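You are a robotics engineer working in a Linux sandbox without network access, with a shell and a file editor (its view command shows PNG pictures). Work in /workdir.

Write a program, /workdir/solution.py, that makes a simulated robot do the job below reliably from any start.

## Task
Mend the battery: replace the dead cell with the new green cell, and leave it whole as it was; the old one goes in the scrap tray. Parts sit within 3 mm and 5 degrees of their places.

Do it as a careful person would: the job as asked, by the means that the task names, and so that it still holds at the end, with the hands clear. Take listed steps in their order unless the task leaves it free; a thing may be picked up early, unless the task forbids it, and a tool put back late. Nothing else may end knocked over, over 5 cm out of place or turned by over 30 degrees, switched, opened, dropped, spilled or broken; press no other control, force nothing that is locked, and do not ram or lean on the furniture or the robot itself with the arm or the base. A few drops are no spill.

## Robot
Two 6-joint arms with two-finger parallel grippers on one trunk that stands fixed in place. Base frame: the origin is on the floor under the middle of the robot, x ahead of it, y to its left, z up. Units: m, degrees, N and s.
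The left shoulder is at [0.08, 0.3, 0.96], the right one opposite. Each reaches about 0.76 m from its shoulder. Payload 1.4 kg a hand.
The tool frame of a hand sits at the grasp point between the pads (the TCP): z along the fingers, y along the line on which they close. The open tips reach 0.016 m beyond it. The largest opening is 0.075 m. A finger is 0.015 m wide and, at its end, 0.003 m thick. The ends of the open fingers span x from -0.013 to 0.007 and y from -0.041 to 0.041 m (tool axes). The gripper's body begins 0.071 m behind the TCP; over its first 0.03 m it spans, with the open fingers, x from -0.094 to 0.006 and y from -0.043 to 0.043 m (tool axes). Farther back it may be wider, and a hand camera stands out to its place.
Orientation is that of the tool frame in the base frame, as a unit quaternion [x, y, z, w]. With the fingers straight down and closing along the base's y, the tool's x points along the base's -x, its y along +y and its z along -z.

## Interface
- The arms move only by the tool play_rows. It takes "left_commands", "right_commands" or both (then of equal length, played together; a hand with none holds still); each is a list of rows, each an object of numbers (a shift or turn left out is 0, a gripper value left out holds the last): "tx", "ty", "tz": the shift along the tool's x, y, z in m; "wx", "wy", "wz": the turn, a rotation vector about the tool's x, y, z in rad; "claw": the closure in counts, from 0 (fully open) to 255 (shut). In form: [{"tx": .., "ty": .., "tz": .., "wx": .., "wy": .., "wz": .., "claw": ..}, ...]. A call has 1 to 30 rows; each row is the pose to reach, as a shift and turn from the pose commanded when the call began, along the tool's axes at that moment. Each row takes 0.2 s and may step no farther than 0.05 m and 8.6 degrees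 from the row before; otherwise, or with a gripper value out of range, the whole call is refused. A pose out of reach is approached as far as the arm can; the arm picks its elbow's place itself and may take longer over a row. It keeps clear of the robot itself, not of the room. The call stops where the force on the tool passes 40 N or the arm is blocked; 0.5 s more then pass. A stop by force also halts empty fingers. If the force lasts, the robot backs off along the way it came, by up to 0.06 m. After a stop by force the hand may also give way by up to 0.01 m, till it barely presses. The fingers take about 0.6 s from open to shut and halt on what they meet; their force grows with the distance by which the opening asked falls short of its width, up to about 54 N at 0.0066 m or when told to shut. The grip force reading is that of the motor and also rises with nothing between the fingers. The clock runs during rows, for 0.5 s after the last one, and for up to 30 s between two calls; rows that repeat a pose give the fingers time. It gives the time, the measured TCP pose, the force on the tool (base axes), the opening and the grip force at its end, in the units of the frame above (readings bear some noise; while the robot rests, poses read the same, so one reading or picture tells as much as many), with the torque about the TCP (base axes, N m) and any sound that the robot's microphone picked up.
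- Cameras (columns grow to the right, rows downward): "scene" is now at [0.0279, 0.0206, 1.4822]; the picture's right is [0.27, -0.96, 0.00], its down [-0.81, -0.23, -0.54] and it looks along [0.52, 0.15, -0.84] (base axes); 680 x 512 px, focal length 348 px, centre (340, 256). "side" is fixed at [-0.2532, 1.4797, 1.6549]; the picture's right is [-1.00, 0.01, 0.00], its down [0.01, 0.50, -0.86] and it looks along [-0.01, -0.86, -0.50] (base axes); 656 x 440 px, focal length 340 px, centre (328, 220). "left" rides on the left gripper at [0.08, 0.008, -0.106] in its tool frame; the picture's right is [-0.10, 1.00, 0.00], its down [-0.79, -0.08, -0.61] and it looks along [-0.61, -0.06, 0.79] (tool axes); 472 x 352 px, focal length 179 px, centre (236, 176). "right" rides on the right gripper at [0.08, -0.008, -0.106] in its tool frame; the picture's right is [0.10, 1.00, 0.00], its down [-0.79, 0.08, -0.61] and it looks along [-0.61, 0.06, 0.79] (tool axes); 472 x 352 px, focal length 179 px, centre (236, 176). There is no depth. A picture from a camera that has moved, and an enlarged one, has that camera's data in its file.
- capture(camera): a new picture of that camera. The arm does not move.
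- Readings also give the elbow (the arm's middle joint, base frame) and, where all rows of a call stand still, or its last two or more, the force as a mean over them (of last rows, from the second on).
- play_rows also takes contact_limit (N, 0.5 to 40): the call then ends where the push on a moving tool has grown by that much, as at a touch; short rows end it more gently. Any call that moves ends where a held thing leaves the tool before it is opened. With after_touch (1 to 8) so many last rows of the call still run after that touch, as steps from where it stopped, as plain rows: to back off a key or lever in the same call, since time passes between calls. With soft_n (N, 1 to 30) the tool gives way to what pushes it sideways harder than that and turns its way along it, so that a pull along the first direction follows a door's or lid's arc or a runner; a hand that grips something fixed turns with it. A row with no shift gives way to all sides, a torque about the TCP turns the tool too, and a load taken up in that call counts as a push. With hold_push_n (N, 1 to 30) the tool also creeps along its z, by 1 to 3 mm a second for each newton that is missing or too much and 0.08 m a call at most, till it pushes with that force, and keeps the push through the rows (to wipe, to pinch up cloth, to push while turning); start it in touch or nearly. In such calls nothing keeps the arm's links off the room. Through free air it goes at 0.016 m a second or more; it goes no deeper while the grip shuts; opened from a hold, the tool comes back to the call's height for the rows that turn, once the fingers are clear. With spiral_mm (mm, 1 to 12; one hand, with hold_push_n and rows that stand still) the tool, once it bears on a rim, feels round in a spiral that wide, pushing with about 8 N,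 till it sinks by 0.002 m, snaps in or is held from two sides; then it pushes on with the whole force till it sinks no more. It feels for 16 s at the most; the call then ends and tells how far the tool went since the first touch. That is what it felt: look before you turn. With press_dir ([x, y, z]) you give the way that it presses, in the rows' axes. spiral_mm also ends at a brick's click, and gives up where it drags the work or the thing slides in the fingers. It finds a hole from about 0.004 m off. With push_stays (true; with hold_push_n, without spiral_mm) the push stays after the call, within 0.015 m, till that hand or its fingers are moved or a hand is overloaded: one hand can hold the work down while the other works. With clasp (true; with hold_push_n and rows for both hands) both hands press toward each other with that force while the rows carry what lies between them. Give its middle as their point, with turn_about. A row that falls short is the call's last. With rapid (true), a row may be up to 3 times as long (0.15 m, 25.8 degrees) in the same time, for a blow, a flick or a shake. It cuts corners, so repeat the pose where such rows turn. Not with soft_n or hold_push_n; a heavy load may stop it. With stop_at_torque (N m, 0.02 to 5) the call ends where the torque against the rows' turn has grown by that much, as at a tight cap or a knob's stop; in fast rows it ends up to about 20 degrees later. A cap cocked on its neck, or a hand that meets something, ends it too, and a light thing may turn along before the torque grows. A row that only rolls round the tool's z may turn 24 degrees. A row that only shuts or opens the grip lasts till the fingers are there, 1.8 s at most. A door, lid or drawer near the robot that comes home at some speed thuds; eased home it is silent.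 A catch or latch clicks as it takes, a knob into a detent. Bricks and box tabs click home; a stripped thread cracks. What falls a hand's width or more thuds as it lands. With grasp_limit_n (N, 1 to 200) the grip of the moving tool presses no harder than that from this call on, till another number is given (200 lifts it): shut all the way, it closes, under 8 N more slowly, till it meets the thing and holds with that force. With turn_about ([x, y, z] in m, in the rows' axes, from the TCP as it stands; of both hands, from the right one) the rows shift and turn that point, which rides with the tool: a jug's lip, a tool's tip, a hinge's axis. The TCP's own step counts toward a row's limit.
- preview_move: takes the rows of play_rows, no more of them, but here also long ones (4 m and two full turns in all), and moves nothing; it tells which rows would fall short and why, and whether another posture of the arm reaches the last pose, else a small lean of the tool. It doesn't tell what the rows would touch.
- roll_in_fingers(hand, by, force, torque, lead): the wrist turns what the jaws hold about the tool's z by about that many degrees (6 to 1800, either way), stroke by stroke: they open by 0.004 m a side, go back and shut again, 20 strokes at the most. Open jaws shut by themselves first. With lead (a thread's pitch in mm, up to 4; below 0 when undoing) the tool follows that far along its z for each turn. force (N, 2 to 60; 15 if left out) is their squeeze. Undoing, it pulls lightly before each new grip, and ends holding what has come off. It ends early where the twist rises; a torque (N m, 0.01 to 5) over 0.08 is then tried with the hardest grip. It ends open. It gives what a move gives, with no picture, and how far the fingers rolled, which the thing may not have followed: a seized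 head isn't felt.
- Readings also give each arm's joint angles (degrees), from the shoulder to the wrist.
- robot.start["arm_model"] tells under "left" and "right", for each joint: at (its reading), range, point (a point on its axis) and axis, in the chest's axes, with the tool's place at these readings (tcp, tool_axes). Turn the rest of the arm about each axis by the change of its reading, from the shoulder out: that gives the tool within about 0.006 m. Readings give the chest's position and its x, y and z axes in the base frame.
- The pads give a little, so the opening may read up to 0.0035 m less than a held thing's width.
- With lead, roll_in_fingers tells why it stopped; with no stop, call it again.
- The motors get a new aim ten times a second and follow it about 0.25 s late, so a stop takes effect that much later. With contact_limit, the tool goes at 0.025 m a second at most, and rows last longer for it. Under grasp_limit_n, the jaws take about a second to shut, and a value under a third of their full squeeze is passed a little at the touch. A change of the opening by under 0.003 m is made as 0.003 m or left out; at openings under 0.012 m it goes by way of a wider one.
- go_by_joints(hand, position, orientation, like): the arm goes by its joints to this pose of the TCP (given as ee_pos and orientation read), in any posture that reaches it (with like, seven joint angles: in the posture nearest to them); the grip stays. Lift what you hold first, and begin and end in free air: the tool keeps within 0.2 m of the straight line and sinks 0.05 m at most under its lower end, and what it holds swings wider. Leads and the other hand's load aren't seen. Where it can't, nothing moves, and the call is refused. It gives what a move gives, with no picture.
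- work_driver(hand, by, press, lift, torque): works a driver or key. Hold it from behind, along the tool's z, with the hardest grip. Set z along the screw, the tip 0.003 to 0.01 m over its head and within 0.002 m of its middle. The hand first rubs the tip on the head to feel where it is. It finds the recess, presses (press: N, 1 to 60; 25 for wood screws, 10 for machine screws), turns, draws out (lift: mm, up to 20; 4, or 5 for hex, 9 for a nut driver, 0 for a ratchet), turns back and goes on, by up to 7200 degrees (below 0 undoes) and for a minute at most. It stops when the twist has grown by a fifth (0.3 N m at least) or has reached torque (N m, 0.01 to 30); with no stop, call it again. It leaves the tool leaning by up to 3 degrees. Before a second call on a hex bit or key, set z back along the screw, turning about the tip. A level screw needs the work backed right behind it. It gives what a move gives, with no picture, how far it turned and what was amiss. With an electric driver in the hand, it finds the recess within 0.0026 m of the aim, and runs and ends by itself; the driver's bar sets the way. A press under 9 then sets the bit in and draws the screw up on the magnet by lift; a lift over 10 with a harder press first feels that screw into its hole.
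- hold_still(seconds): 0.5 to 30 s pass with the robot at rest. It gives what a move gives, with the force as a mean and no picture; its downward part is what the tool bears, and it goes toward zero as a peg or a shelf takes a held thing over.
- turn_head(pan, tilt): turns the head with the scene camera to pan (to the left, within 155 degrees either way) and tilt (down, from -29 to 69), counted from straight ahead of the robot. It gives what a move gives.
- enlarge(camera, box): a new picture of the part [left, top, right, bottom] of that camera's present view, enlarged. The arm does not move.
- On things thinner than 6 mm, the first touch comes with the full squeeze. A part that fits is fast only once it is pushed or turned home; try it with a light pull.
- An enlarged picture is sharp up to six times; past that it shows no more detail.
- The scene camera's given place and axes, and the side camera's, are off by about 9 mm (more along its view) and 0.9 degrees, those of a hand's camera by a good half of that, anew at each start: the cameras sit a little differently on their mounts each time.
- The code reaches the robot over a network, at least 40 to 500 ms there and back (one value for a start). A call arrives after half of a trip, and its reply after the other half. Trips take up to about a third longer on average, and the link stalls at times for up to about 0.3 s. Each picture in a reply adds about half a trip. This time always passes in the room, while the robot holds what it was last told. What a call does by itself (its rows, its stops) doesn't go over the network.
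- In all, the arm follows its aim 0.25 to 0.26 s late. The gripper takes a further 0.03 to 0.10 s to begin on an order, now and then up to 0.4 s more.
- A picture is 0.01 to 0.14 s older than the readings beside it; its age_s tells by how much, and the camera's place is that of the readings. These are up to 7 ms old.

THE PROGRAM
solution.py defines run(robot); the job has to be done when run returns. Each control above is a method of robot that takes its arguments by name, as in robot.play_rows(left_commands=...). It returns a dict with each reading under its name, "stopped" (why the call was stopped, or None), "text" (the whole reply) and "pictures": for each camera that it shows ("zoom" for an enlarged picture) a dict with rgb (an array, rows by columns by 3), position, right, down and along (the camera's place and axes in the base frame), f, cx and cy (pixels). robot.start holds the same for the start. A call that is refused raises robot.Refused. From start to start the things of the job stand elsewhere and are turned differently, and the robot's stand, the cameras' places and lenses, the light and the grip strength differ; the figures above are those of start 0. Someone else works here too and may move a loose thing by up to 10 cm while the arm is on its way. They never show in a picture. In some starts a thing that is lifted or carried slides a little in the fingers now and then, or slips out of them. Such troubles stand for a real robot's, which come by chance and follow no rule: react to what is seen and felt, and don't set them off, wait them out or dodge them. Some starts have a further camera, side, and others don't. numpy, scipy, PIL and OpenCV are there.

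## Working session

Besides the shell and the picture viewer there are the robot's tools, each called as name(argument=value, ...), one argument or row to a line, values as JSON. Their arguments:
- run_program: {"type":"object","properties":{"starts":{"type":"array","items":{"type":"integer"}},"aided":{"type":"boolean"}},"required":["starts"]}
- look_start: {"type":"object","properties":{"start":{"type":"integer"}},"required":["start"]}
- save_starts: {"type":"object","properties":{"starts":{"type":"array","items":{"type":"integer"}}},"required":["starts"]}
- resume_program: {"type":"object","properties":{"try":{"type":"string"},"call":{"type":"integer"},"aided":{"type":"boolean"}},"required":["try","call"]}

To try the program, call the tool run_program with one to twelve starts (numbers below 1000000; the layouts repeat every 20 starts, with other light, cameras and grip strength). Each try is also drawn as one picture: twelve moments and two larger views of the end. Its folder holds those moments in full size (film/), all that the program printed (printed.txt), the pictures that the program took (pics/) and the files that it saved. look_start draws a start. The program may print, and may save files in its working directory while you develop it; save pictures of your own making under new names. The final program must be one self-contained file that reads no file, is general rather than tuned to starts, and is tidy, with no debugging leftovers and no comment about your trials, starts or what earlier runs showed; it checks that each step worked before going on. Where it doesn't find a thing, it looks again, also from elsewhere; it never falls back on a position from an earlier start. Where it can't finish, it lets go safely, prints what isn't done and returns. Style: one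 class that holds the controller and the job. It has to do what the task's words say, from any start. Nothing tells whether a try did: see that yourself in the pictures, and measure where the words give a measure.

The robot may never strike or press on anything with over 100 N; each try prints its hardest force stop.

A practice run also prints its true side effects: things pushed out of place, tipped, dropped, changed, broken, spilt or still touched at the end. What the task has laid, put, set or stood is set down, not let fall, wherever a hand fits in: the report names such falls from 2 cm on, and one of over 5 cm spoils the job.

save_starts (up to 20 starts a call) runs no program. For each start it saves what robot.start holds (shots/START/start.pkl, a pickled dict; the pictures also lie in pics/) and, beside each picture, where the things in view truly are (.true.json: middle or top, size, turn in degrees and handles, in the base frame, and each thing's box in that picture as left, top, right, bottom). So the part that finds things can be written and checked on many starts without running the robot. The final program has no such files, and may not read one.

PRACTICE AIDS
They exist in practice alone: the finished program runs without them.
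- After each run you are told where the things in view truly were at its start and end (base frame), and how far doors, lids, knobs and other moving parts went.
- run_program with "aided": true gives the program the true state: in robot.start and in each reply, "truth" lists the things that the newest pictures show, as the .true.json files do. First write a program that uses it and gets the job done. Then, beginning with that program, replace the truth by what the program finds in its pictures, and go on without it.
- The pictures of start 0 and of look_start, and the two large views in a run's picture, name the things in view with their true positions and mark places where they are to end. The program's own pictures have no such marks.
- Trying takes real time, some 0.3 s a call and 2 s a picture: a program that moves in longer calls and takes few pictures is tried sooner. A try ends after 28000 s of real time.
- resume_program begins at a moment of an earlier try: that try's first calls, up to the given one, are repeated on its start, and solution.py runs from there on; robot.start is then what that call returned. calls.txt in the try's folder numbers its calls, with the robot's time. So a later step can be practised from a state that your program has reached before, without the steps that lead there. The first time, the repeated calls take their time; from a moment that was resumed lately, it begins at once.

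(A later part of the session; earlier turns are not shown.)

```bash
cd /workdir && wc -l src/*.py && cat src/a_head.py
```

```text
  470 src/a_head.py
  347 src/b_core.py
  162 src/c_plan.py
  150 src/d_move.py
  188 src/e_job.py
 1317 total
"""Mends the battery: takes off its cover and clamp strip, swaps the dead cell for the new one and closes it again.

Every thing is a few coloured solids whose outlines are fitted to the pictures. One Kalman filter holds the places
of the things together with the errors of the cameras and the arms, so each look also calibrates the robot. Grasps,
places to put things and the ways between them are chosen on a height map of the bench, made from the same pictures.
"""
from itertools import combinations, product
from types import SimpleNamespace

import cv2
import numpy as np
from scipy.ndimage import distance_transform_edt
from scipy.spatial import ConvexHull
from scipy.spatial.transform import Rotation as Rot

TABLE_Z = 0.74
UP = np.array([0.0, 0.0, 1.0])
BENCH, BLACK, WHITE, GREEN, RED, BROWN, PINK, GREY, OTHER = range(9)
BENCH_RGB = np.array([100.0, 123.0, 144.0])
# Per colour: mean and spread of log(R/G) and of log(B/G), then the range of brightness.
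COLOURS = {BENCH: (-0.21, 0.07, 0.16, 0.07, 0.42, 1.5), BLACK: (0.02, 0.16, -0.03, 0.19, 0.0, 0.62),
           WHITE: (0.0, 0.07, -0.02, 0.08, 0.85, 9.0), GREEN: (-0.65, 0.36, -0.55, 0.30, 0.2, 2.2),
           RED: (1.2, 0.5, -0.08, 0.2, 0.25, 1.7), BROWN: (0.42, 0.17, -0.62, 0.30, 0.25, 1.7),
           PINK: (0.36, 0.13, 0.11, 0.08, 0.5, 2.0), GREY: (0.0, 0.1, 0.0, 0.12, 0.0, 0.9)}


# ---------------------------------------------------------------- geometry

def unit(v):
    return np.asarray(v, float) / np.linalg.norm(v, axis=-1, keepdims=True)


def turn(vector):
    return Rot.from_rotvec(vector).as_matrix()


def turn_of(R):
    return Rot.from_matrix(R).as_rotvec()


def about_z(degrees):
    return turn(np.multiply.outer(np.radians(degrees), UP))


def yaw_of(R):
    return np.degrees(np.arctan2(R[..., 1, 0], R[..., 0, 0]))


def wrap(degrees):
    return (degrees + 180.0) % 360.0 - 180.0


def skew(v):
    return np.cross(np.eye(3), v)


def poise(heading=0.0, lean=0.0, side=0.0):
    """Tool axes from above, its camera behind it as seen along the heading, the fingers tipped ahead and to the left."""
    angles = np.stack(np.broadcast_arrays(heading, side, -np.asarray(lean)), -1)
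    return Rot.from_euler("ZXY", angles, degrees=True).as_matrix() @ np.diag([-1.0, 1.0, -1.0])


# ---------------------------------------------------------------- shapes, given in mm

def hull(corners, colour, bevel=0.0):
    """A convex solid from its corners, grown by a rounded bevel."""
    corners = np.array(corners, float) / 1000.0
    shape = ConvexHull(corners)
    normals, creases = shape.equations[:, :3], []
    for i, neighbours in enumerate(shape.neighbors):
        for k, j in enumerate(neighbours):
            if j > i and normals[i] @ normals[j] < 0.9999:
                creases.append((*corners[np.delete(shape.simplices[i], k)], normals[i], normals[j]))
    planes = np.unique(shape.equations.round(7), axis=0) - [0, 0, 0, bevel / 1000.0]
    return SimpleNamespace(corners=corners, planes=planes, creases=creases, radius=bevel / 1000.0, colour=colour,
                           axis=None)


def box(x, y, z, colour, bevel=0.0):
    solid = hull(list(product(*[(min(span) + bevel, max(span) - bevel) for span in (x, y, z)])), colour, bevel)
    solid.corners = np.array(list(product(x, y, z))) / 1000.0
    return solid


def rod(x, radius, colour):
    """A cylinder round the x axis."""
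    axis = np.array([[x[0], 0, 0], [x[1], 0, 0]]) / 1000.0
    corners = np.array(list(product(x, (-radius, radius), (-radius, radius)))) / 1000.0
    planes = np.array([[-1, 0, 0, axis[0, 0]], [1, 0, 0, -axis[1, 0]]])
    return SimpleNamespace(corners=corners, planes=planes, creases=[], radius=radius / 1000.0, colour=colour, axis=axis)


def cell_shape(colour):
    """A cell about its middle; the red band marks its +x end."""
    return [rod((-32, 22.8), 9.25, colour), rod((22.8, 31.4), 9.25, RED)]


def shell_shape():
    """The shell about the middle of its underside, the connector toward +x: base, connector, board and end posts."""
    solids = [box((-124, 124), (-25, 25), (0, 8), BLACK, 1.2), box((120, 154.4), (-17, 17), (0, 16), BLACK, 1.4),
              box((-100, 100), (10.2, 21), (8, 9.5), GREEN)]
    for end in (-1, 1):
        solids.append(box((107.5 * end, 116 * end), (-14.5, 5.5), (8, 26.5), BLACK))
        solids.append(box((114 * end, 116 * end), (-14.5, 5.5), (26.5, 31), BLACK))
    return solids


def strip_shape():
    """The clamp strip about the middle of its underside: the part of the blade that shows white, and the handle."""
    return [box((-113.3, 113.3), (-7, 7), (1.5, 3.1), WHITE, 0.3), box((-35.2, 35.2), (-6.2, 6.2), (3, 12.2), WHITE, 0.7)]


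def cover_shape():
    """The cover about the middle of its rim, and its label."""
    return [box((-124, 124), (-25, 25), (0, 36), BLACK, 1.2), box((-75.2, 75.2), (-17.2, 17.2), (36, 36.1), WHITE)]


def tray_shape():
    """The tray about the middle of its underside: its floor, and its wall piece by piece."""
    ring = [(58.8, 35.5), (53, 41.3), (-53, 41.3), (-58.8, 35.5), (-58.8, -35.5), (-53, -41.3), (53, -41.3), (58.8, -35.5)]
    walls = [hull([(x * inward, y * inward, z) for x, y in pair for inward in (1, 0.96) for z in (1.2, 23.8)], RED, 1.2)
             for pair in zip(ring, ring[1:] + ring[:1])]
    return [box((-56, 56), (-38.5, 38.5), (0, 4), RED)] + walls


def finger_shape(width):
    """Both fingers in the tool's axes, at an opening given in m."""
    tip = [(x, y, 16) for x in (-3.5, 6.2) for y in (0, 2.6)]
    knuckle = [(-11.6, 0, 9), (6.6, 7.1, -10.5), (6.6, 0, -10.5)]
    root = [(5.7, 0, -56), (5.7, 26.9, -56), (-60.3, 0, -62), (-60.3, 8, -62)]
    return [hull([(x, side * (500 * width + y), z) for x, y, z in knuckle + rest], GREY)
            for side in (-1, 1) for rest in (tip, root)]


def hand_shape():
    """The gripper's body, the wrist and the camera on its stalk, in the tool's axes."""
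    return [box((-96, 10), (-46, 46), (-104, -54), OTHER), box((-115, -8), (-36, 36), (-250, -100), OTHER),
            box((-20, 94), (-22, 22), (-135, -110), OTHER)]


def trunk_shape():
    """The plate that the arms stand on, and their feet, in the base frame."""
    return [box((-70, 160), (-430, 430), (800, 862), OTHER)] + [box((15, 105), (y - 45, y + 45), (862, 1000), OTHER)
                                                                for y in (-300, 300)]


def points_of(solids):
    return np.vstack([solid.corners for solid in solids])


def corners_of(bodies):
    return np.vstack([body.p + points_of(body.solids) @ body.R.T for body in bodies])


def cloud_of(solids, step):
    """Points about that far apart all over some solids, their corners among them."""
    points = np.vstack([np.linspace(a, b, 2 + int(np.linalg.norm(a - b) / step))
                        for solid in solids for a, b in combinations(solid.corners, 2)])
    return np.vstack([points_of(solids), points[np.unique((points / step).round(), axis=0, return_index=True)[1]]])


def hand_cloud(width):
    """Points all over the hand and its camera, at an opening given in m."""
    camera = box((73, 103), (-22, 22), (-130, -100), OTHER)
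    return np.vstack([cloud_of(finger_shape(width), 0.012), cloud_of(hand_shape() + [camera], 0.035)])


# ---------------------------------------------------------------- pictures

def bench_gain(rgb):
    """Gains that give the bench top its standard colour, or None where too little of it shows."""
    pixels = cv2.blur(rgb, (3, 3))[::2, ::2].reshape(-1, 3).astype(float)
    r, g, b = pixels.T
    blue = (b > 1.1 * r) & (g > 1.06 * r) & (b > 0.98 * g) & (b < 1.9 * r) & (g > 55)
    return BENCH_RGB / np.median(pixels[blue], 0) if blue.mean() > 0.04 else None


def likeness(rgb):
    """How well balanced pixels match each colour, from 0 to 1, along a new last axis."""
    r, g, b = np.moveaxis(rgb + 4.0, -1, 0)
    u, v, light = np.log(r / g), np.log(b / g), (r + g + b - 12.0) / BENCH_RGB.sum()
    out = np.zeros(rgb.shape[:-1] + (OTHER + 1,), np.float32)
    for colour, (u0, du, v0, dv, dim, bright) in COLOURS.items():
        far = ((u - u0) / du) ** 2 + ((v - v0) / dv) ** 2
        out[..., colour] = np.clip(np.minimum(light - dim, bright - light) / 0.12 + 0.5, 0, 1) / (1 + (far / 3) ** 3)
    out[..., BLACK] = np.maximum(out[..., BLACK], np.clip((0.3 - light) / 0.08, 0, 1))
    out[..., WHITE] = np.maximum(out[..., WHITE], np.clip((np.minimum(np.minimum(r, g), b) - 185) / 20, 0, 1))
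    return out


def project(view, points):
    local = (np.asarray(points) - view.camera.p) @ view.camera.R
    return view.centre + view.f * local[..., :2] / np.maximum(local[..., 2:], 1e-3)


def rays(view, pixels):
    flat = (np.asarray(pixels, float) - view.centre) / view.f
    return unit(np.concatenate([flat, np.ones(flat.shape[:-1] + (1,))], -1) @ view.camera.R.T)


def inside(view, pixels, margin=0):
    return ((pixels >= margin) & (pixels <= view.size - 1 - margin)).all(-1)


def sample(image, pixels):
    flat = np.asarray(pixels, np.float32).reshape(len(pixels), -1, 2)
    out = cv2.remap(image, flat[..., 0], flat[..., 1], cv2.INTER_LINEAR, borderMode=cv2.BORDER_REPLICATE)
    return out.reshape(np.shape(pixels)[:-1] + image.shape[2:])


def bench_grid(centre, half, step, height):
    """Level points round a centre; the first index runs along x, the second along y."""
    ticks = np.arange(-round(half / step), round(half / step) + 1) * step
    x, y = np.meshgrid(centre[0] + ticks, centre[1] + ticks, indexing="ij")
    return np.stack([x, y, np.full_like(x, height)], -1)


def cast(origin, ways, bodies):
    """Distance and colour of what each ray meets first; past the bodies lies the bench."""
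    depth, colour = np.full(len(ways), 9.0), np.full(len(ways), BENCH)
    for body in bodies:
        start, all_ways = (origin - body.p) @ body.R, ways @ body.R
        for solid in body.solids:
            middle = solid.corners.mean(0)
            size = np.linalg.norm(solid.corners - middle, axis=1).max()
            close = np.flatnonzero((middle - start) @ (middle - start) - (all_ways @ (middle - start)) ** 2 < size ** 2)
            way = all_ways[close]
            rate = solid.planes[:, :3] @ way.T
            meet = -(solid.planes[:, :3] @ start + solid.planes[:, 3])[:, None] / np.where(rate == 0, 1e-12, rate)
            near, far = np.where(rate < 0, meet, -9.0).max(0), np.where(rate >= 0, meet, 9.0).min(0)
            if solid.axis is not None:
                square, half = (way[:, 1:] ** 2).sum(1) + 1e-12, way[:, 1:] @ start[1:]
                chord = np.sqrt(np.maximum(half ** 2 - square * (start[1:] @ start[1:] - solid.radius ** 2), 0))
                near, far = np.maximum(near, (-half - chord) / square), np.minimum(far, (chord - half) / square)
            hit = (near < far) & (near > 0) & (near < depth[close])
            depth[close[hit]], colour[close[hit]] = near[hit], solid.colour
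    return depth, colour


def outline(solid, eye, step):
    """Points and tangents along the outline of a solid as seen from the eye, in its body's axes."""
    points, tangents = [np.zeros((0, 3))], [np.zeros((0, 3))]
    lines = [(a, b, m + n) for a, b, m, n in solid.creases
             if ((eye - a) @ m > solid.radius) != ((eye - a) @ n > solid.radius)]
    if solid.axis is not None:
        angle = np.linspace(0, 2 * np.pi, int(np.clip(9 * solid.radius / step, 10, 36)), endpoint=False)
        ring = np.stack([0 * angle, np.cos(angle), np.sin(angle)], 1)
        for end, sign in zip(solid.axis, (-1, 1)):
            lines.append((*solid.axis, sign * np.cross([1, 0, 0], eye - end)))
            points.append(end + ring * solid.radius)
            tangents.append(np.cross([1, 0, 0], ring))
    for a, b, outward in lines:
        length, along = np.linalg.norm(b - a), unit(b - a)
        count = int(np.clip(length / step, 1, 60))
        sight = eye - a - along * ((eye - a) @ along)
        side = unit(np.cross(along, sight))
        slant = min(solid.radius / np.linalg.norm(sight), 1.0)
        bulge = solid.radius * (side * np.sign(side @ outward) * np.sqrt(1 - slant ** 2) + unit(sight) * slant)
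        points.append(a + bulge + np.outer((np.arange(count) + 0.7) / (count + 0.4), b - a))
        tangents.append(np.tile(along, (count, 1)))
    return np.vstack(points), np.vstack(tangents)


def expected_edge(view, body, scene):
    """The points of a body's outline that should show between two known colours."""
    eye = view.camera.p
    scale = view.f / np.linalg.norm(body.p - eye)
    parts = [outline(solid, (eye - body.p) @ body.R, 7 / scale) for solid in body.solids if solid.colour != OTHER]
    local, tangent = (np.vstack(column) for column in zip(*parts))
    world = body.p + local @ body.R.T
    pixel = project(view, world)
    along = project(view, world + 1e-4 * tangent @ body.R.T) - pixel
    keep = inside(view, pixel, 5) & (np.linalg.norm(along, axis=1) > 1e-4)
    local, world, pixel, normal = local[keep], world[keep], pixel[keep], unit(along[keep])[:, ::-1] * [1, -1]
    across = pixel[:, None] + normal[:, None] * np.array([-3.5, -1.8, 0, 1.8, 3.5])[:, None]
    depth, colour = (a.reshape(-1, 5) for a in cast(eye, rays(view, across).reshape(-1, 3), scene))
    keep = ((depth[:, 2] > np.linalg.norm(world - eye, axis=1) - 0.003) & (colour != OTHER).all(1)
            & (colour[:, 0] == colour[:, 1]) & (colour[:, 3] == colour[:, 4]) & (colour[:, 1] != colour[:, 3])
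            & ((colour == GREY).any(1) == (body.solids[0].colour == GREY)) & ~np.isin(colour, (GREY, BLACK)).all(1))
    return SimpleNamespace(view=view, body=body, scale=scale, local=local[keep], pixel=pixel[keep], normal=normal[keep],
                           sides=colour[keep][:, [1, 3]])


def find_edge(edge, distance):
    """Looks across each expected point, up to that distance in m, for the step between its two colours."""
    edge.reach = reach = int(np.clip(distance * edge.scale, 2, 60))
    offsets, rows = np.arange(-reach - 4, reach + 5), np.arange(len(edge.pixel))
    spots = edge.pixel[:, None] + edge.normal[:, None] * offsets[:, None]
    along = edge.normal[:, None, ::-1] * [1, -1]
    profile = sum(sample(edge.view.rgb, spots + k * along) for k in (-1.5, 0, 1.5)) / 3
    like = likeness(profile)
    finger = (edge.sides == GREY).any(1)
    like[finger, :, BENCH] = 1 - like[finger][..., [GREY, BLACK]].max(2)
    shaded = ~finger & (edge.sides != BLACK).all(1)
    like[shaded, :, BENCH] = like[shaded][..., [BENCH, GREY, BLACK]].max(2)
    before, after = (cv2.blur(like[rows, :, colours], (3, 1)) for colours in edge.sides.T)
    match = np.minimum(before[:, 1:-7], after[:, 7:-1])
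    slope = np.linalg.norm(profile[:, 5:-3] - profile[:, 3:-5], axis=2)
    best = np.argmax(match * slope * (1 - 0.3 * (offsets[4:-4] / reach) ** 2), 1)
    window = profile[rows[:, None], best[:, None] + np.arange(1, 8)]
    step = window[:, 5:].mean(1) - window[:, :2].mean(1)
    rise = np.maximum((np.diff(window, axis=1) * step[:, None]).sum(2), 0)
    rise = np.maximum(rise - 0.2 * rise.max(1, keepdims=True), 0)
    shift = offsets[4:-4][best] + rise @ (np.arange(6) - 2.5) / (rise.sum(1) + 1e-9)
    edge.found = edge.pixel + edge.normal * shift[:, None]
    edge.good = (match[rows, best] > 0.45) & (slope[rows, best] > 14) & inside(edge.view, edge.found, 3)
    return edge


def misfit(edge):
    """Per point: the error in pixels, its noise, and how it grows with a shift and turn of the body in its axes."""
    view, body = edge.view, edge.body
    world = body.p + edge.local @ body.R.T
    seen = (world - view.camera.p) @ view.camera.R
    slope = np.c_[edge.normal, -(edge.normal * seen[:, :2]).sum(1) / seen[:, 2]] * view.f / seen[:, 2:]
    slope = slope @ view.camera.R.T @ body.R
    error = ((project(view, world) - edge.found) * edge.normal).sum(1)
    return error, np.hypot(1.0, 0.0006 * view.f / seen[:, 2]), np.c_[slope, np.cross(edge.local, slope)]


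def twist_of(frame):
    """Turns a shift and turn in a frame's axes into a twist about the base frame's origin."""
    return np.block([[frame.R, skew(frame.p) @ frame.R], [np.zeros((3, 3)), frame.R]])


def colour_map(view, grid, step):
    """The likeness of each colour at the points of a grid."""
    blur = 0.4 * step * view.f / np.linalg.norm(grid.mean((0, 1)) - view.camera.p)
    return likeness(sample(cv2.GaussianBlur(view.rgb, (0, 0), max(blur, 0.3)), project(view, grid)))


def match_on_bench(view, parts, others, centre, radius, yaws):
    """The likeliest places of a thing, made of these parts, that lies on the bench: (score, middle, yaw), best first."""
    root, eye = parts[0], view.camera.p
    corners = np.vstack([(part.p + points_of(part.solids) @ part.R.T - root.p) @ root.R for part in parts])
    size = np.linalg.norm(corners[:, :2], axis=1).max()
    step, height = max(0.002, size / 40), TABLE_Z + 0.6 * np.ptp(corners[:, 2])
    patch = bench_grid(centre, size + np.ptp(corners[:, 2]) * 0.7 + 4 * step, step, height)
    grid = bench_grid(centre, step * (len(patch) // 2 + round(radius / step)), step, height)
    like = colour_map(view, grid, step)
    hidden = cast(eye, unit(grid - eye).reshape(-1, 3), others)[1].reshape(grid.shape[:2]) != BENCH
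    like[hidden | ~inside(view, project(view, grid))] = 0.3
    ways, found = unit(patch - eye).reshape(-1, 3), []
    for yaw in yaws:
        at, R = np.r_[centre[:2], TABLE_Z - corners[:, 2].min()], about_z(yaw) @ root.R.T
        ghosts = [SimpleNamespace(p=at + R @ (part.p - root.p), R=R @ part.R, solids=part.solids) for part in parts]
        colour = cast(eye, ways, ghosts)[1].reshape(patch.shape[:2])
        away = distance_transform_edt(colour == BENCH)
        colour[(away > 0) & ((away < 1.5) | (away > 4))] = OTHER
        masks = {c: (colour == c).astype(np.float32) for c in set(np.unique(colour)) - {OTHER}}
        weights = {c: min(mask.sum(), 400.0) ** 0.3 for c, mask in masks.items()}
        score = sum(cv2.matchTemplate(np.ascontiguousarray(like[..., c]), mask, cv2.TM_CCORR) * weights[c] / mask.sum()
                    for c, mask in masks.items()) / sum(weights.values())
        spot = np.unravel_index(np.argmax(score), score.shape)
        found.append((score[spot], at + np.r_[(np.array(spot) - len(score) // 2) * step, 0], yaw))
    return sorted(found, key=lambda entry: -entry[0])


# ---------------------------------------------------------------- the map of the bench

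MAP_STEP = 0.004
MAP = bench_grid((0.45, 0.15), 0.5, MAP_STEP, TABLE_Z)
TALLEST, LOW, SHEET_SLOPE = 0.3, 0.016, 2.2


def map_index(points):
    index = np.clip(((points[..., :2] - MAP[0, 0, :2]) / MAP_STEP).round().astype(int), 0, len(MAP) - 1)
    return index[..., 0], index[..., 1]


def covered(shape, pixels):
    """A mask of the convex hull of some pixels."""
    outer = cv2.convexHull(np.clip(pixels, -9999, 9999).round().astype(np.int32))
    return cv2.fillConvexPoly(np.zeros(shape, np.uint8), outer, 1) > 0


def shadow_of(points):
    """The part of the map that lies under the convex hull of some points."""
    return covered(MAP.shape[:2], np.stack(map_index(points)[::-1], -1))


def widen(image, radius):
    disc = cv2.getStructuringElement(cv2.MORPH_ELLIPSE, (2 * round(radius) + 1,) * 2)
    return cv2.dilate(image.astype(np.float32), disc)


def silhouette(view, bodies):
    mask = np.zeros(view.rgb.shape[:2], bool)
    for corners in [body.p + solid.corners @ body.R.T for body in bodies for solid in body.solids]:
        if ((corners - view.camera.p) @ view.camera.R[:, 2]).min() > 0.02:
            mask |= covered(mask.shape, project(view, corners))
    return mask


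def clutter_in(view, things, trunk):
    """How high things other than these can stand on the map, going by one view.

    A spot in the air is free where the bench or a known thing shows behind it. Pink plates are low, as is what lies
    right by the trunk, and large white sheets lean back from their feet.
    """
    like, eye = likeness(cv2.blur(view.rgb, (3, 3))), view.camera.p
    scale = view.f / (eye[2] - TABLE_Z)
    clear = (like[..., BENCH] > 0.3) | (widen(silhouette(view, things), 2 + 0.005 * scale) > 0)
    low = widen((like[..., PINK] > 0.5) | silhouette(view, [trunk]), 2 + 0.004 * scale) > 0
    tops = cv2.medianBlur(np.where(clear, 0.0, np.where(low, LOW, TALLEST)).astype(np.float32), 5)
    sheet = cv2.GaussianBlur(like[..., WHITE] * ~clear, (0, 0), 0.015 * scale)

    def seen(image, points, otherwise):
        pixels = project(view, points)
        return np.where(inside(view, pixels), sample(image, pixels), otherwise)

    heights, away = np.full(MAP.shape[:2], TALLEST), unit((MAP - eye) * [1, 1, 0] + 1e-9)
    for level in np.r_[np.arange(0.27, 0.03, -0.015), 0.024, LOW, 0.008, 0.0]:
        free = seen(tops, MAP + level * UP, TALLEST) < level + 0.001
        free |= (seen(sheet, MAP + level * UP, 0) > 0.5) & (seen(tops, MAP - away * level / SHEET_SLOPE, TALLEST) < 0.001)
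        heights[free] = level
    return np.where(heights > 0, widen(heights, 2), 0)


def headroom(maps, cloud, p, R):
    """Per height map and pose of a cloud of points: how far it keeps above what the map shows."""
    points = p[:, None] + cloud @ np.swapaxes(R, 1, 2)
    index = map_index(points)
    return np.array([(points[..., 2] - TABLE_Z - heights[index]).min(1) for heights in maps])


# ---------------------------------------------------------------- arms

def chain_of(model, chest):
    """An arm's joints, the elbow kept from going quite straight."""
    used = np.linalg.norm(model["axis"], axis=1) > 0.5
    limits = np.radians(model["range"])[used].T
    limits[0, 2] = np.radians(20)
    return SimpleNamespace(used=used, at=np.radians(model["at"])[used], limits=limits,
                           points=np.array(model["point"])[used] + chest, axes=unit(np.array(model["axis"])[used]),
                           p=np.array(model["tcp"]) + chest, R=turn(turn_of(np.array(model["tool_axes"]).T)))


def forward(chain, angles):
    """The tool's place and axes at these joint angles (one set or many), with the joints' places and axes."""
    R = np.broadcast_to(np.eye(3), angles.shape[:-1] + (3, 3))
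    shift, points, axes = np.zeros(R.shape[:-1]), [], []
    for point, axis, angle in zip(chain.points, chain.axes, np.moveaxis(angles - chain.at, -1, 0)):
        points.append(R @ point + shift)
        axes.append(R @ axis)
        R = R @ turn(np.multiply.outer(angle, axis))
        shift = points[-1] - R @ point
    return R @ chain.p + shift, R @ chain.R, np.stack(points, -2), np.stack(axes, -2)


def inverse(chain, p, R, seed=None):
    """Joint angles for tool poses (one or many), and how far in m they fall short."""
    if seed is None:
        way, known = p - chain.points[0], chain.p - chain.points[0]
        seed = np.tile(np.radians([0.0, 40.0, 75.0, 50.0, 90.0, 0.0]), p.shape[:-1] + (1,))
        seed[..., 0] = chain.at[0] + chain.axes[0, 2] * (np.arctan2(way[..., 1], way[..., 0]) - np.arctan2(known[1], known[0]))
    angles = seed
    for _ in range(25):
        at, axes_now, points, axes = forward(chain, angles)
        error = np.concatenate([p - at, 0.2 * turn_of(R @ np.swapaxes(axes_now, -1, -2))], -1)
        if np.abs(error).max(initial=0) < 1e-6:
            break
        slope = np.concatenate([np.cross(axes, at[..., None, :] - points), 0.2 * axes], -1)
        change = np.linalg.solve(slope @ np.swapaxes(slope, -1, -2) + 2e-5 * np.eye(6), slope @ error[..., None])[..., 0]
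        angles = np.clip(angles + change / np.maximum(1.0, np.abs(change).max(-1, keepdims=True) / 0.35), *chain.limits)
    return angles, np.linalg.norm(error, axis=-1)


def claw_for(opening):
    return int(round(255 * np.clip(1 - opening / 0.075, 0, 1)))
```

```bash
cd /workdir && cat src/b_core.py
```

```text
# ---------------------------------------------------------------- the job

# How far a frame may be from where it is thought to be: three shifts in mm, three turns in degrees.
FIXED = (0.02, 0.02, 0.02, 0.01, 0.01, 0.01)
SEATED = (0.3, 0.3, 0.2, 0.2, 0.1, 0.15)
LYING = (15, 15, 0.2, 0.1, 0.1, 6)
PROPPED = (15, 15, 3, 0.1, 5, 8)
NUDGED = (3, 3, 0, 0, 0, 1.5)
HELD = (4, 1, 3, 2, 5, 1.5)
SLID = (1, 0, 1, 0.2, 1.5, 0.2)
LOOSE = (3, 3, 3, 3, 2, 2)
SLACK = (1.2, 1.2, 1.2, 0.5, 0.5, 0.5)
PICTURE_BIAS = (0.15, 0.15, 0.15, 0.08, 0.08, 0.08)
# Where the parts sit in the shell, and where the right hand holds it down: on top of the connector.
COVER_SEAT = (0.0, 0.0, 0.008)
STRIP_SEAT = (0.0, -0.0045, 0.0265)
CELL_SEATS = [(x, -0.0045, 0.0172) for x in (-0.07, 0.0, 0.07)]
PRESS_SPOT = (0.139, 0.0, 0.018)
# How the parts are handled. rest: the height of the origin when lying; waist: that of the grasp over the origin;
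# pinch: how far past the TCP that point lies; opening and breadth: the fingers' gap before and in the grasp;
# hover: the height from which the part goes straight into its seat; pull: where along it, and at what lean, it comes off.
COVER = dict(rest=0.0, waist=0.021, pinch=0.004, opening=0.075, breadth=0.05, hover=0.009, pull=(0.088, 30))
STRIP = dict(rest=0.0, waist=0.008, pinch=0.011, opening=0.032, breadth=0.0125, hover=0.008, pull=(0.015, 18))
CELL = dict(rest=0.00925, waist=0.0, pinch=0.012, opening=0.032, breadth=0.0185, hover=0.016, pull=None)
TRAY_INSIDE = np.array([0.055, 0.0375])
# The hands' poses out of the way, and the left hand's when it searches the bench.
PARKS = {"left": (np.array([0.22, 0.44, 0.97]), poise(20)), "right": (np.array([0.24, -0.18, 0.96]), poise(10))}
LOOKOUTS = [(np.array([0.3, y, 0.95]), poise(heading)) for y, heading in ((0.2, 70), (0.3, 0), (0.1, -30))]
FAIR_SCORE = 0.5


def variance(spread):
    return np.r_[np.array(spread[:3]) / 1000.0, np.radians(spread[3:])] ** 2


class BatteryMender:
    """The controller and the job. A step that does not work raises RuntimeError."""

    def __init__(self, robot):
        self.robot, self.reading, self.sounds = robot, robot.start, ""
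        self.frames, self.things, self.cov = [], [], np.zeros((0, 0))
        self.trunk = SimpleNamespace(p=np.zeros(3), R=np.eye(3), solids=trunk_shape())
        self.clutter = np.full(MAP.shape[:2], TALLEST)
        self.neck = self.add(None, FIXED)
        self.cameras = {"scene": self.add(self.neck, (7, 7, 9, 0.7, 0.7, 0.7))}
        self.lenses = dict(robot.start["pictures"])
        self.gains = dict.fromkeys(self.lenses, np.ones(3))
        self.neck.at, self.neck.axes = self.camera_pose(self.lenses["scene"])
        self.left, self.right = self.arms = [self.add_arm(hand) for hand in ("left", "right")]
        self.shell = self.add_thing("battery", shell_shape(), rest=0.0)
        self.cover = self.add_thing("cover", cover_shape(), COVER_SEAT, **COVER)
        self.strip = self.add_thing("clamp strip", strip_shape(), STRIP_SEAT, **STRIP)
        self.cells = [self.add_thing("cell", cell_shape(GREEN), seat, **CELL) for seat in CELL_SEATS]
        self.new_cell = self.add_thing("new cell", cell_shape(GREEN), **CELL)
        self.tray = self.add_thing("scrap tray", tray_shape(), rest=0.0)
        self.dead_cell = self.home = None
        self.note(robot.start)

    # ------------------------------------------------------------ what is known, and how well

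    def add(self, parent, spread, solids=(), at=(0, 0, 0), axes=np.eye(3), chain=None):
        """A new frame, whose place in its parent's axes (with a chain: whose joints' errors) the filter estimates."""
        first = len(self.cov)
        frame = SimpleNamespace(slot=slice(first, first + 6), parent=parent, at=np.array(at, float), axes=axes,
                                solids=list(solids), chain=chain, errors=np.zeros(6))
        self.frames.append(frame)
        self.cov = np.pad(self.cov, (0, 6))
        self.cov[frame.slot, frame.slot] = np.diag(np.radians(spread) ** 2 if chain else variance(spread))
        return frame

    def add_thing(self, name, solids, seat=None, **handling):
        """A thing that lies somewhere on the bench, or a part that sits in its seat in the shell."""
        thing = self.add(self.shell, SEATED, solids, seat) if seat else self.add(None, LYING, solids)
        vars(thing).update(handling, name=name, known=bool(seat), seen=bool(seat), fast=bool(seat),
                           seat=(thing.at, thing.axes))
        self.things.append(thing)
        return thing

    def add_arm(self, hand):
        chain = chain_of(self.reading["arm_model"][hand], np.array(self.reading["chest position"]))
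        base = self.add(None, (4, 4, 4, 0.01, 0.01, 0.01))
        joints = self.add(base, (0.6, 0.6, 0.7, 2.5, 2.5, 2.5), chain=chain)
        tool = self.add(joints, SLACK, hand_shape())
        fingers = self.add(tool, FIXED)
        (p, R), (eye, axes) = self.tool_reading(hand), self.camera_pose(self.lenses[hand])
        self.cameras[hand] = self.add(tool, (4.5, 4.5, 4.5, 0.45, 0.45, 0.45), at=(eye - p) @ R, axes=R.T @ axes)
        return SimpleNamespace(hand=hand, chain=chain, base=base, joints=joints, tool=tool, fingers=fingers, p=p, R=R,
                               aligned=False, grasp=None)

    @staticmethod
    def camera_pose(picture):
        return np.array(picture["position"]), turn(turn_of(np.stack([picture[k] for k in ("right", "down", "along")], 1)))

    def tool_reading(self, hand):
        return np.array(self.reading[hand + "_ee_pos"]), Rot.from_quat(self.reading[hand + "_orientation"]).as_matrix()

    def note(self, reply):
        """Takes in a call's readings. What was learnt about an arm's slack fades as the arm moves."""
        self.reading = {**self.reading, **reply}
        self.sounds += str(reply.get("heard") or "")
        for arm in self.arms:
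            p, R = self.tool_reading(arm.hand)
            keep = np.exp(-np.linalg.norm(p - arm.p) / 0.15 - np.linalg.norm(turn_of(R @ arm.R.T)))
            slot, arm.p, arm.R = arm.tool.slot, p, R
            arm.tool.at, arm.tool.axes = keep * arm.tool.at, turn(keep * turn_of(arm.tool.axes))
            self.cov[slot] *= keep
            self.cov[:, slot] *= keep
            self.cov[slot, slot] += np.diag(variance(SLACK)) * (1 - keep ** 2)
            seed = np.radians(self.reading[arm.hand + "_joint angles"])[arm.chain.used]
            arm.joints.angles = inverse(arm.chain, p, R, seed)[0]
            arm.width = self.reading[arm.hand + "_width"]
            arm.fingers.solids = finger_shape(arm.width)
        self.update()
        return reply

    def update(self):
        """Works out each frame's pose in the base frame (p, R), and how the filter's state moves it (J)."""
        world = SimpleNamespace(p=np.zeros(3), R=np.eye(3), J=np.zeros((6, len(self.cov))))
        for frame in sorted(self.frames, key=lambda f: len(self.lineage(f))):
            parent = frame.parent or world
            frame.J = parent.J.copy()
            if frame.chain:
                frame.at, frame.axes, points, axes = forward(frame.chain, frame.angles + frame.errors)
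                frame.J[:, frame.slot] = twist_of(parent) @ np.c_[np.cross(points, axes), axes].T
            frame.p, frame.R = parent.p + parent.R @ frame.at, parent.R @ frame.axes
            if not frame.chain:
                frame.J[:, frame.slot] = twist_of(frame)

    def lineage(self, frame):
        return [frame] + self.lineage(frame.parent) if frame else []

    def parts_of(self, thing):
        """The thing and all that sits in it."""
        return [thing] + [part for part in self.things if part.parent is thing]

    def whole_of(self, thing):
        return self.shell if thing.parent is self.shell else thing

    def holder_of(self, thing):
        return next((arm for arm in self.arms if thing.parent is arm.tool), None)

    def load_of(self, arm):
        return next((thing for thing in self.things if thing.parent is arm.tool), None)

    def seat_of(self, part, above=0.0):
        return self.shell.p + self.shell.R @ part.seat[0] + above * UP, self.shell.R @ part.seat[1]

    def off_seat(self, part):
        """How far each end of a part is from its place, in the shell's axes."""
        (p, R), ends = self.seat_of(part), np.outer([-1, 1], [points_of(part.solids)[:, 0].max(), 0, 0])
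        return (part.p - p + ends @ (part.R - R).T) @ self.shell.R

    def put(self, thing, parent, p, R, spread):
        """Gives a thing a new parent and a new pose in the base frame, and forgets what was known of the old one."""
        thing.parent = parent
        thing.at, thing.axes = ((p - parent.p) @ parent.R, parent.R.T @ R) if parent else (p, R)
        self.cov[thing.slot] = self.cov[:, thing.slot] = 0
        self.cov[thing.slot, thing.slot] = np.diag(variance(spread))
        self.update()

    def lay(self, thing, p, yaw):
        """Takes a thing to lie there on the bench; a cell may be propped on something low."""
        self.put(thing, None, np.r_[p[:2], TABLE_Z + thing.rest], about_z(yaw), PROPPED if thing.rest else LYING)

    def nudge(self, change):
        for frame in self.frames:
            own = change[frame.slot]
            if frame.chain:
                frame.errors = frame.errors + own
            else:
                frame.at, frame.axes = frame.at + frame.axes @ own[:3], frame.axes @ turn(own[3:])
        self.update()

    def snapshot(self):
        return self.cov.copy(), [dict(vars(frame)) for frame in self.frames]

    def restore(self, snapshot):
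        self.cov = snapshot[0].copy()
        for frame, state in zip(self.frames, snapshot[1]):
            vars(frame).update(state)

    # ------------------------------------------------------------ seeing

    def known_things(self):
        return [thing for thing in self.things if thing.known and self.whole_of(thing).known]

    def scene(self):
        return self.known_things() + [self.trunk] + [part for arm in self.arms for part in (arm.tool, arm.fingers)]

    def shoot(self, camera, points=None):
        """A view from that camera, enlarged round these points if any are given."""
        lens, frame = self.lenses[camera], self.cameras[camera]
        size = np.array(lens["rgb"].shape[1::-1], float)
        if points is None:
            picture = self.note(self.robot.capture(camera=camera))["pictures"][camera]
        else:
            whole = SimpleNamespace(camera=frame, f=lens["f"], centre=np.array([lens["cx"], lens["cy"]]))
            pixels = np.clip(project(whole, points), 0, size)
            pad = 0.04 * lens["f"] / np.linalg.norm(np.mean(points, 0) - frame.p)
            half = size * np.clip(((np.ptp(pixels, axis=0) + pad) / size).max(), 1 / 6, 1) / 2
            middle = np.clip((pixels.min(0) + pixels.max(0)) / 2, half, size - half)
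            corners = np.r_[middle - half, middle + half].round().astype(int).tolist()
            picture = self.note(self.robot.enlarge(camera=camera, box=corners))["pictures"]["zoom"]
        if camera == "scene":
            self.neck.at, self.neck.axes = self.camera_pose(picture)
            self.update()
        gain = bench_gain(picture["rgb"])
        self.gains[camera] = self.gains[camera] if gain is None else gain
        rgb = (picture["rgb"] * self.gains[camera]).astype(np.float32)
        return SimpleNamespace(rgb=rgb, camera=frame, f=picture["f"], size=np.array(rgb.shape[1::-1]),
                               centre=np.array([picture["cx"], picture["cy"]]) - 0.5)

    def fit(self, views, things, reach, guess=None):
        """Corrects the filter till the things' outlines lie on the edges in the views, looking that far in m for them.

        A guess is a change of the state from which to begin. Returns the edges, each point marked as found or not.
        """
        stiffness, moved = np.linalg.inv(self.cov), np.zeros(len(self.cov)) if guess is None else guess.copy()
        self.nudge(moved)
        bodies = [body for body in self.things if body in things or body.parent in things]
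        for distance in (reach, reach / 2, max(reach / 4, 0.002)):
            edges = [expected_edge(view, body, self.scene()) for view in views
                     for body in bodies + [arm.fingers for arm in self.arms if arm.tool is view.camera.parent]]
            edges = [find_edge(edge, distance) for edge in edges if len(edge.pixel)]
            for softness in (0.6, 0.35, 0.2, 0.1):
                matrix, pull = stiffness.copy(), stiffness @ moved
                for edge in edges:
                    error, noise, rows = misfit(edge)
                    weight = edge.good / noise ** 2 / (1 + (error / np.maximum(softness * edge.reach, 0.6 * noise)) ** 2) ** 2
                    firm = rows.T @ (rows * weight[:, None])
                    ease = np.linalg.inv(np.eye(6) + firm * variance(PICTURE_BIAS))
                    link = np.linalg.solve(twist_of(edge.body), edge.body.J - edge.view.camera.J)
                    matrix += link.T @ ease @ firm @ link
                    pull += link.T @ ease @ rows.T @ (weight * error)
                change = -np.linalg.solve(matrix, pull)
                self.nudge(change)
                moved += change
        self.cov = np.linalg.inv((matrix + matrix.T) / 2)
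        for edge in edges:
            error, noise, rows = misfit(edge)
            edge.good &= np.abs(error) < 2 * noise
            edge.across = np.abs(rows[:, 0]) > np.abs(rows[:, 1])
        return edges

    def score(self, thing, edges):
        """The share of a thing's expected outline that was found; the edges that run across it count for half."""
        own = [edge for edge in edges if edge.body in self.parts_of(thing)]
        if not own:
            return 0.0
        good, across = np.concatenate([edge.good for edge in own]), np.concatenate([edge.across for edge in own])
        return np.sqrt(good[~across].sum() / ((~across).sum() + 1) * (good[across].sum() + 1) / (across.sum() + 2))

    def look(self, things, arm=None):
        """Fits the things in new pictures from the head and that arm's hand, and checks that they are there."""
        views = [self.shoot("scene", corners_of(things))] + ([self.shoot(arm.hand)] if arm else [])
        before = self.snapshot()
        for reach, doubt in ((0.004, 1), (0.012, 9)):
            for thing in things:
                spread = SLID if self.holder_of(thing) else FIXED if thing.parent else NUDGED
                self.cov[thing.slot, thing.slot] += doubt * np.diag(variance(spread))
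            edges = self.fit(views, things, reach)
            missing = [thing for thing in things if self.score(thing, edges) < FAIR_SCORE]
            if not missing:
                return views
            self.restore(before)
        for thing in missing:
            thing.known = False
        raise RuntimeError(f"the {missing[0].name} is not where it should be")

    def align_eye(self, arm, thing):
        """The first look of a hand's camera, when the arm may still be degrees off: the thing is searched for."""
        view, yaw = self.shoot(arm.hand), yaw_of(thing.R)
        _, middle, seen = match_on_bench(view, self.parts_of(thing), [arm.tool, arm.fingers], thing.p, 0.055,
                                         yaw + np.arange(-12, 13, 3))[0]
        link = np.linalg.solve(twist_of(thing), thing.J - view.camera.J)[[0, 1, 5]]
        off = np.r_[((middle - thing.p) @ thing.R)[:2], np.radians(seen - yaw)]
        before = self.snapshot()
        edges = self.fit([view], [thing], 0.012, self.cov @ link.T @ np.linalg.solve(link @ self.cov @ link.T, off))
        if self.score(thing, edges) < FAIR_SCORE:
            self.restore(before)
            thing.known = False
            raise RuntimeError(f"the {arm.hand} hand's camera does not see the {thing.name}")
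        arm.aligned = True

    def search(self, thing, camera, centre, radius):
        """Looks for a thing within a radius round a spot on the bench, and tells whether it was found."""
        thing.known = False
        view = self.shoot(camera, bench_grid(centre, radius, radius, TABLE_Z).reshape(-1, 3) if camera == "scene" else None)
        length, breadth = points_of(thing.solids).max(0)[:2]
        span = 90 if thing in (self.cover, self.strip, self.tray) else 180
        yaws = yaw_of(thing.R) + np.arange(-span, span, min(np.degrees(breadth / length), 10))
        others = [body for body in self.scene() if body is not self.tray or thing is not self.dead_cell]
        guesses = match_on_bench(view, self.parts_of(thing), others, centre, radius, yaws)
        before, tried, found = self.snapshot(), [], []
        for match, p, yaw in guesses:
            if match < max(0.4, guesses[0][0] - 0.15) or len(tried) == 4:
                break
            if all(np.linalg.norm(p - q) > 0.02 or abs(wrap(yaw - other)) > 30 for q, other in tried):
                tried.append((p, yaw))
                self.lay(thing, p, yaw)
                thing.known = thing.seen = True
                score = self.score(thing, self.fit([self.shoot(camera, corners_of([thing]))], [thing], 0.012))
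                if score > FAIR_SCORE:
                    found.append((match + score, self.snapshot()))
                self.restore(before)
        if found:
            self.restore(max(found, key=lambda entry: entry[0])[1])
        return thing.known

    def find(self, thing):
        """Searches for a thing: round its last place, then all over the bench with the arms away, then from elsewhere."""
        cameras = ["scene"] + [arm.hand for arm in self.arms if arm.aligned and not self.parked(arm)]
        if thing.seen and any(self.search(thing, camera, thing.p, 0.13) for camera in cameras):
            return
        self.park(*self.arms)
        if self.search(thing, "scene", MAP.mean((0, 1)), 0.33):
            return
        for p, R in LOOKOUTS:
            self.travel(self.left, p, R)
            if self.search(thing, "left", p - 0.06 * R[:, 0], 0.2) or self.search(thing, "scene", MAP.mean((0, 1)), 0.45):
                return
        raise RuntimeError(f"the {thing.name} cannot be found")

    def sort_cells(self, views):
        """Tells the dead cell from the green ones by its colour, and which way each cell's red band points."""
        ring = [(y, z) for y in (-0.005, 0, 0.005) for z in (-0.002, 0.005)]

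        def share(cell, along, colour):
            points, shares = cell.p + np.array([(x, *rest) for x in along for rest in ring]) @ cell.R.T, []
            for view in views:
                pixels = project(view, points)
                met = cast(view.camera.p, unit(points - view.camera.p), self.scene())[1]
                shares += list(likeness(sample(view.rgb, pixels))[inside(view, pixels) & np.isin(met, (GREEN, RED, BROWN)), colour])
            return np.mean(shares) if shares else 0.5

        greens = np.array([share(cell, np.linspace(-0.018, 0.018, 9), GREEN) for cell in self.cells])
        if greens.min() > 0.4 * np.median(greens):
            raise RuntimeError("no cell looks dead")
        for cell in self.cells:
            if share(cell, [-0.029, -0.027, -0.025], RED) > share(cell, [0.025, 0.027, 0.029], RED) + 0.3:
                cell.seat = (cell.seat[0], cell.seat[1] @ about_z(180))
                self.put(cell, self.shell, *self.seat_of(cell), SEATED)
        self.dead_cell = self.cells[np.argmin(greens)]
        self.dead_cell.name, self.dead_cell.solids = "dead cell", cell_shape(BROWN)
        self.new_cell.seat = self.dead_cell.seat
```

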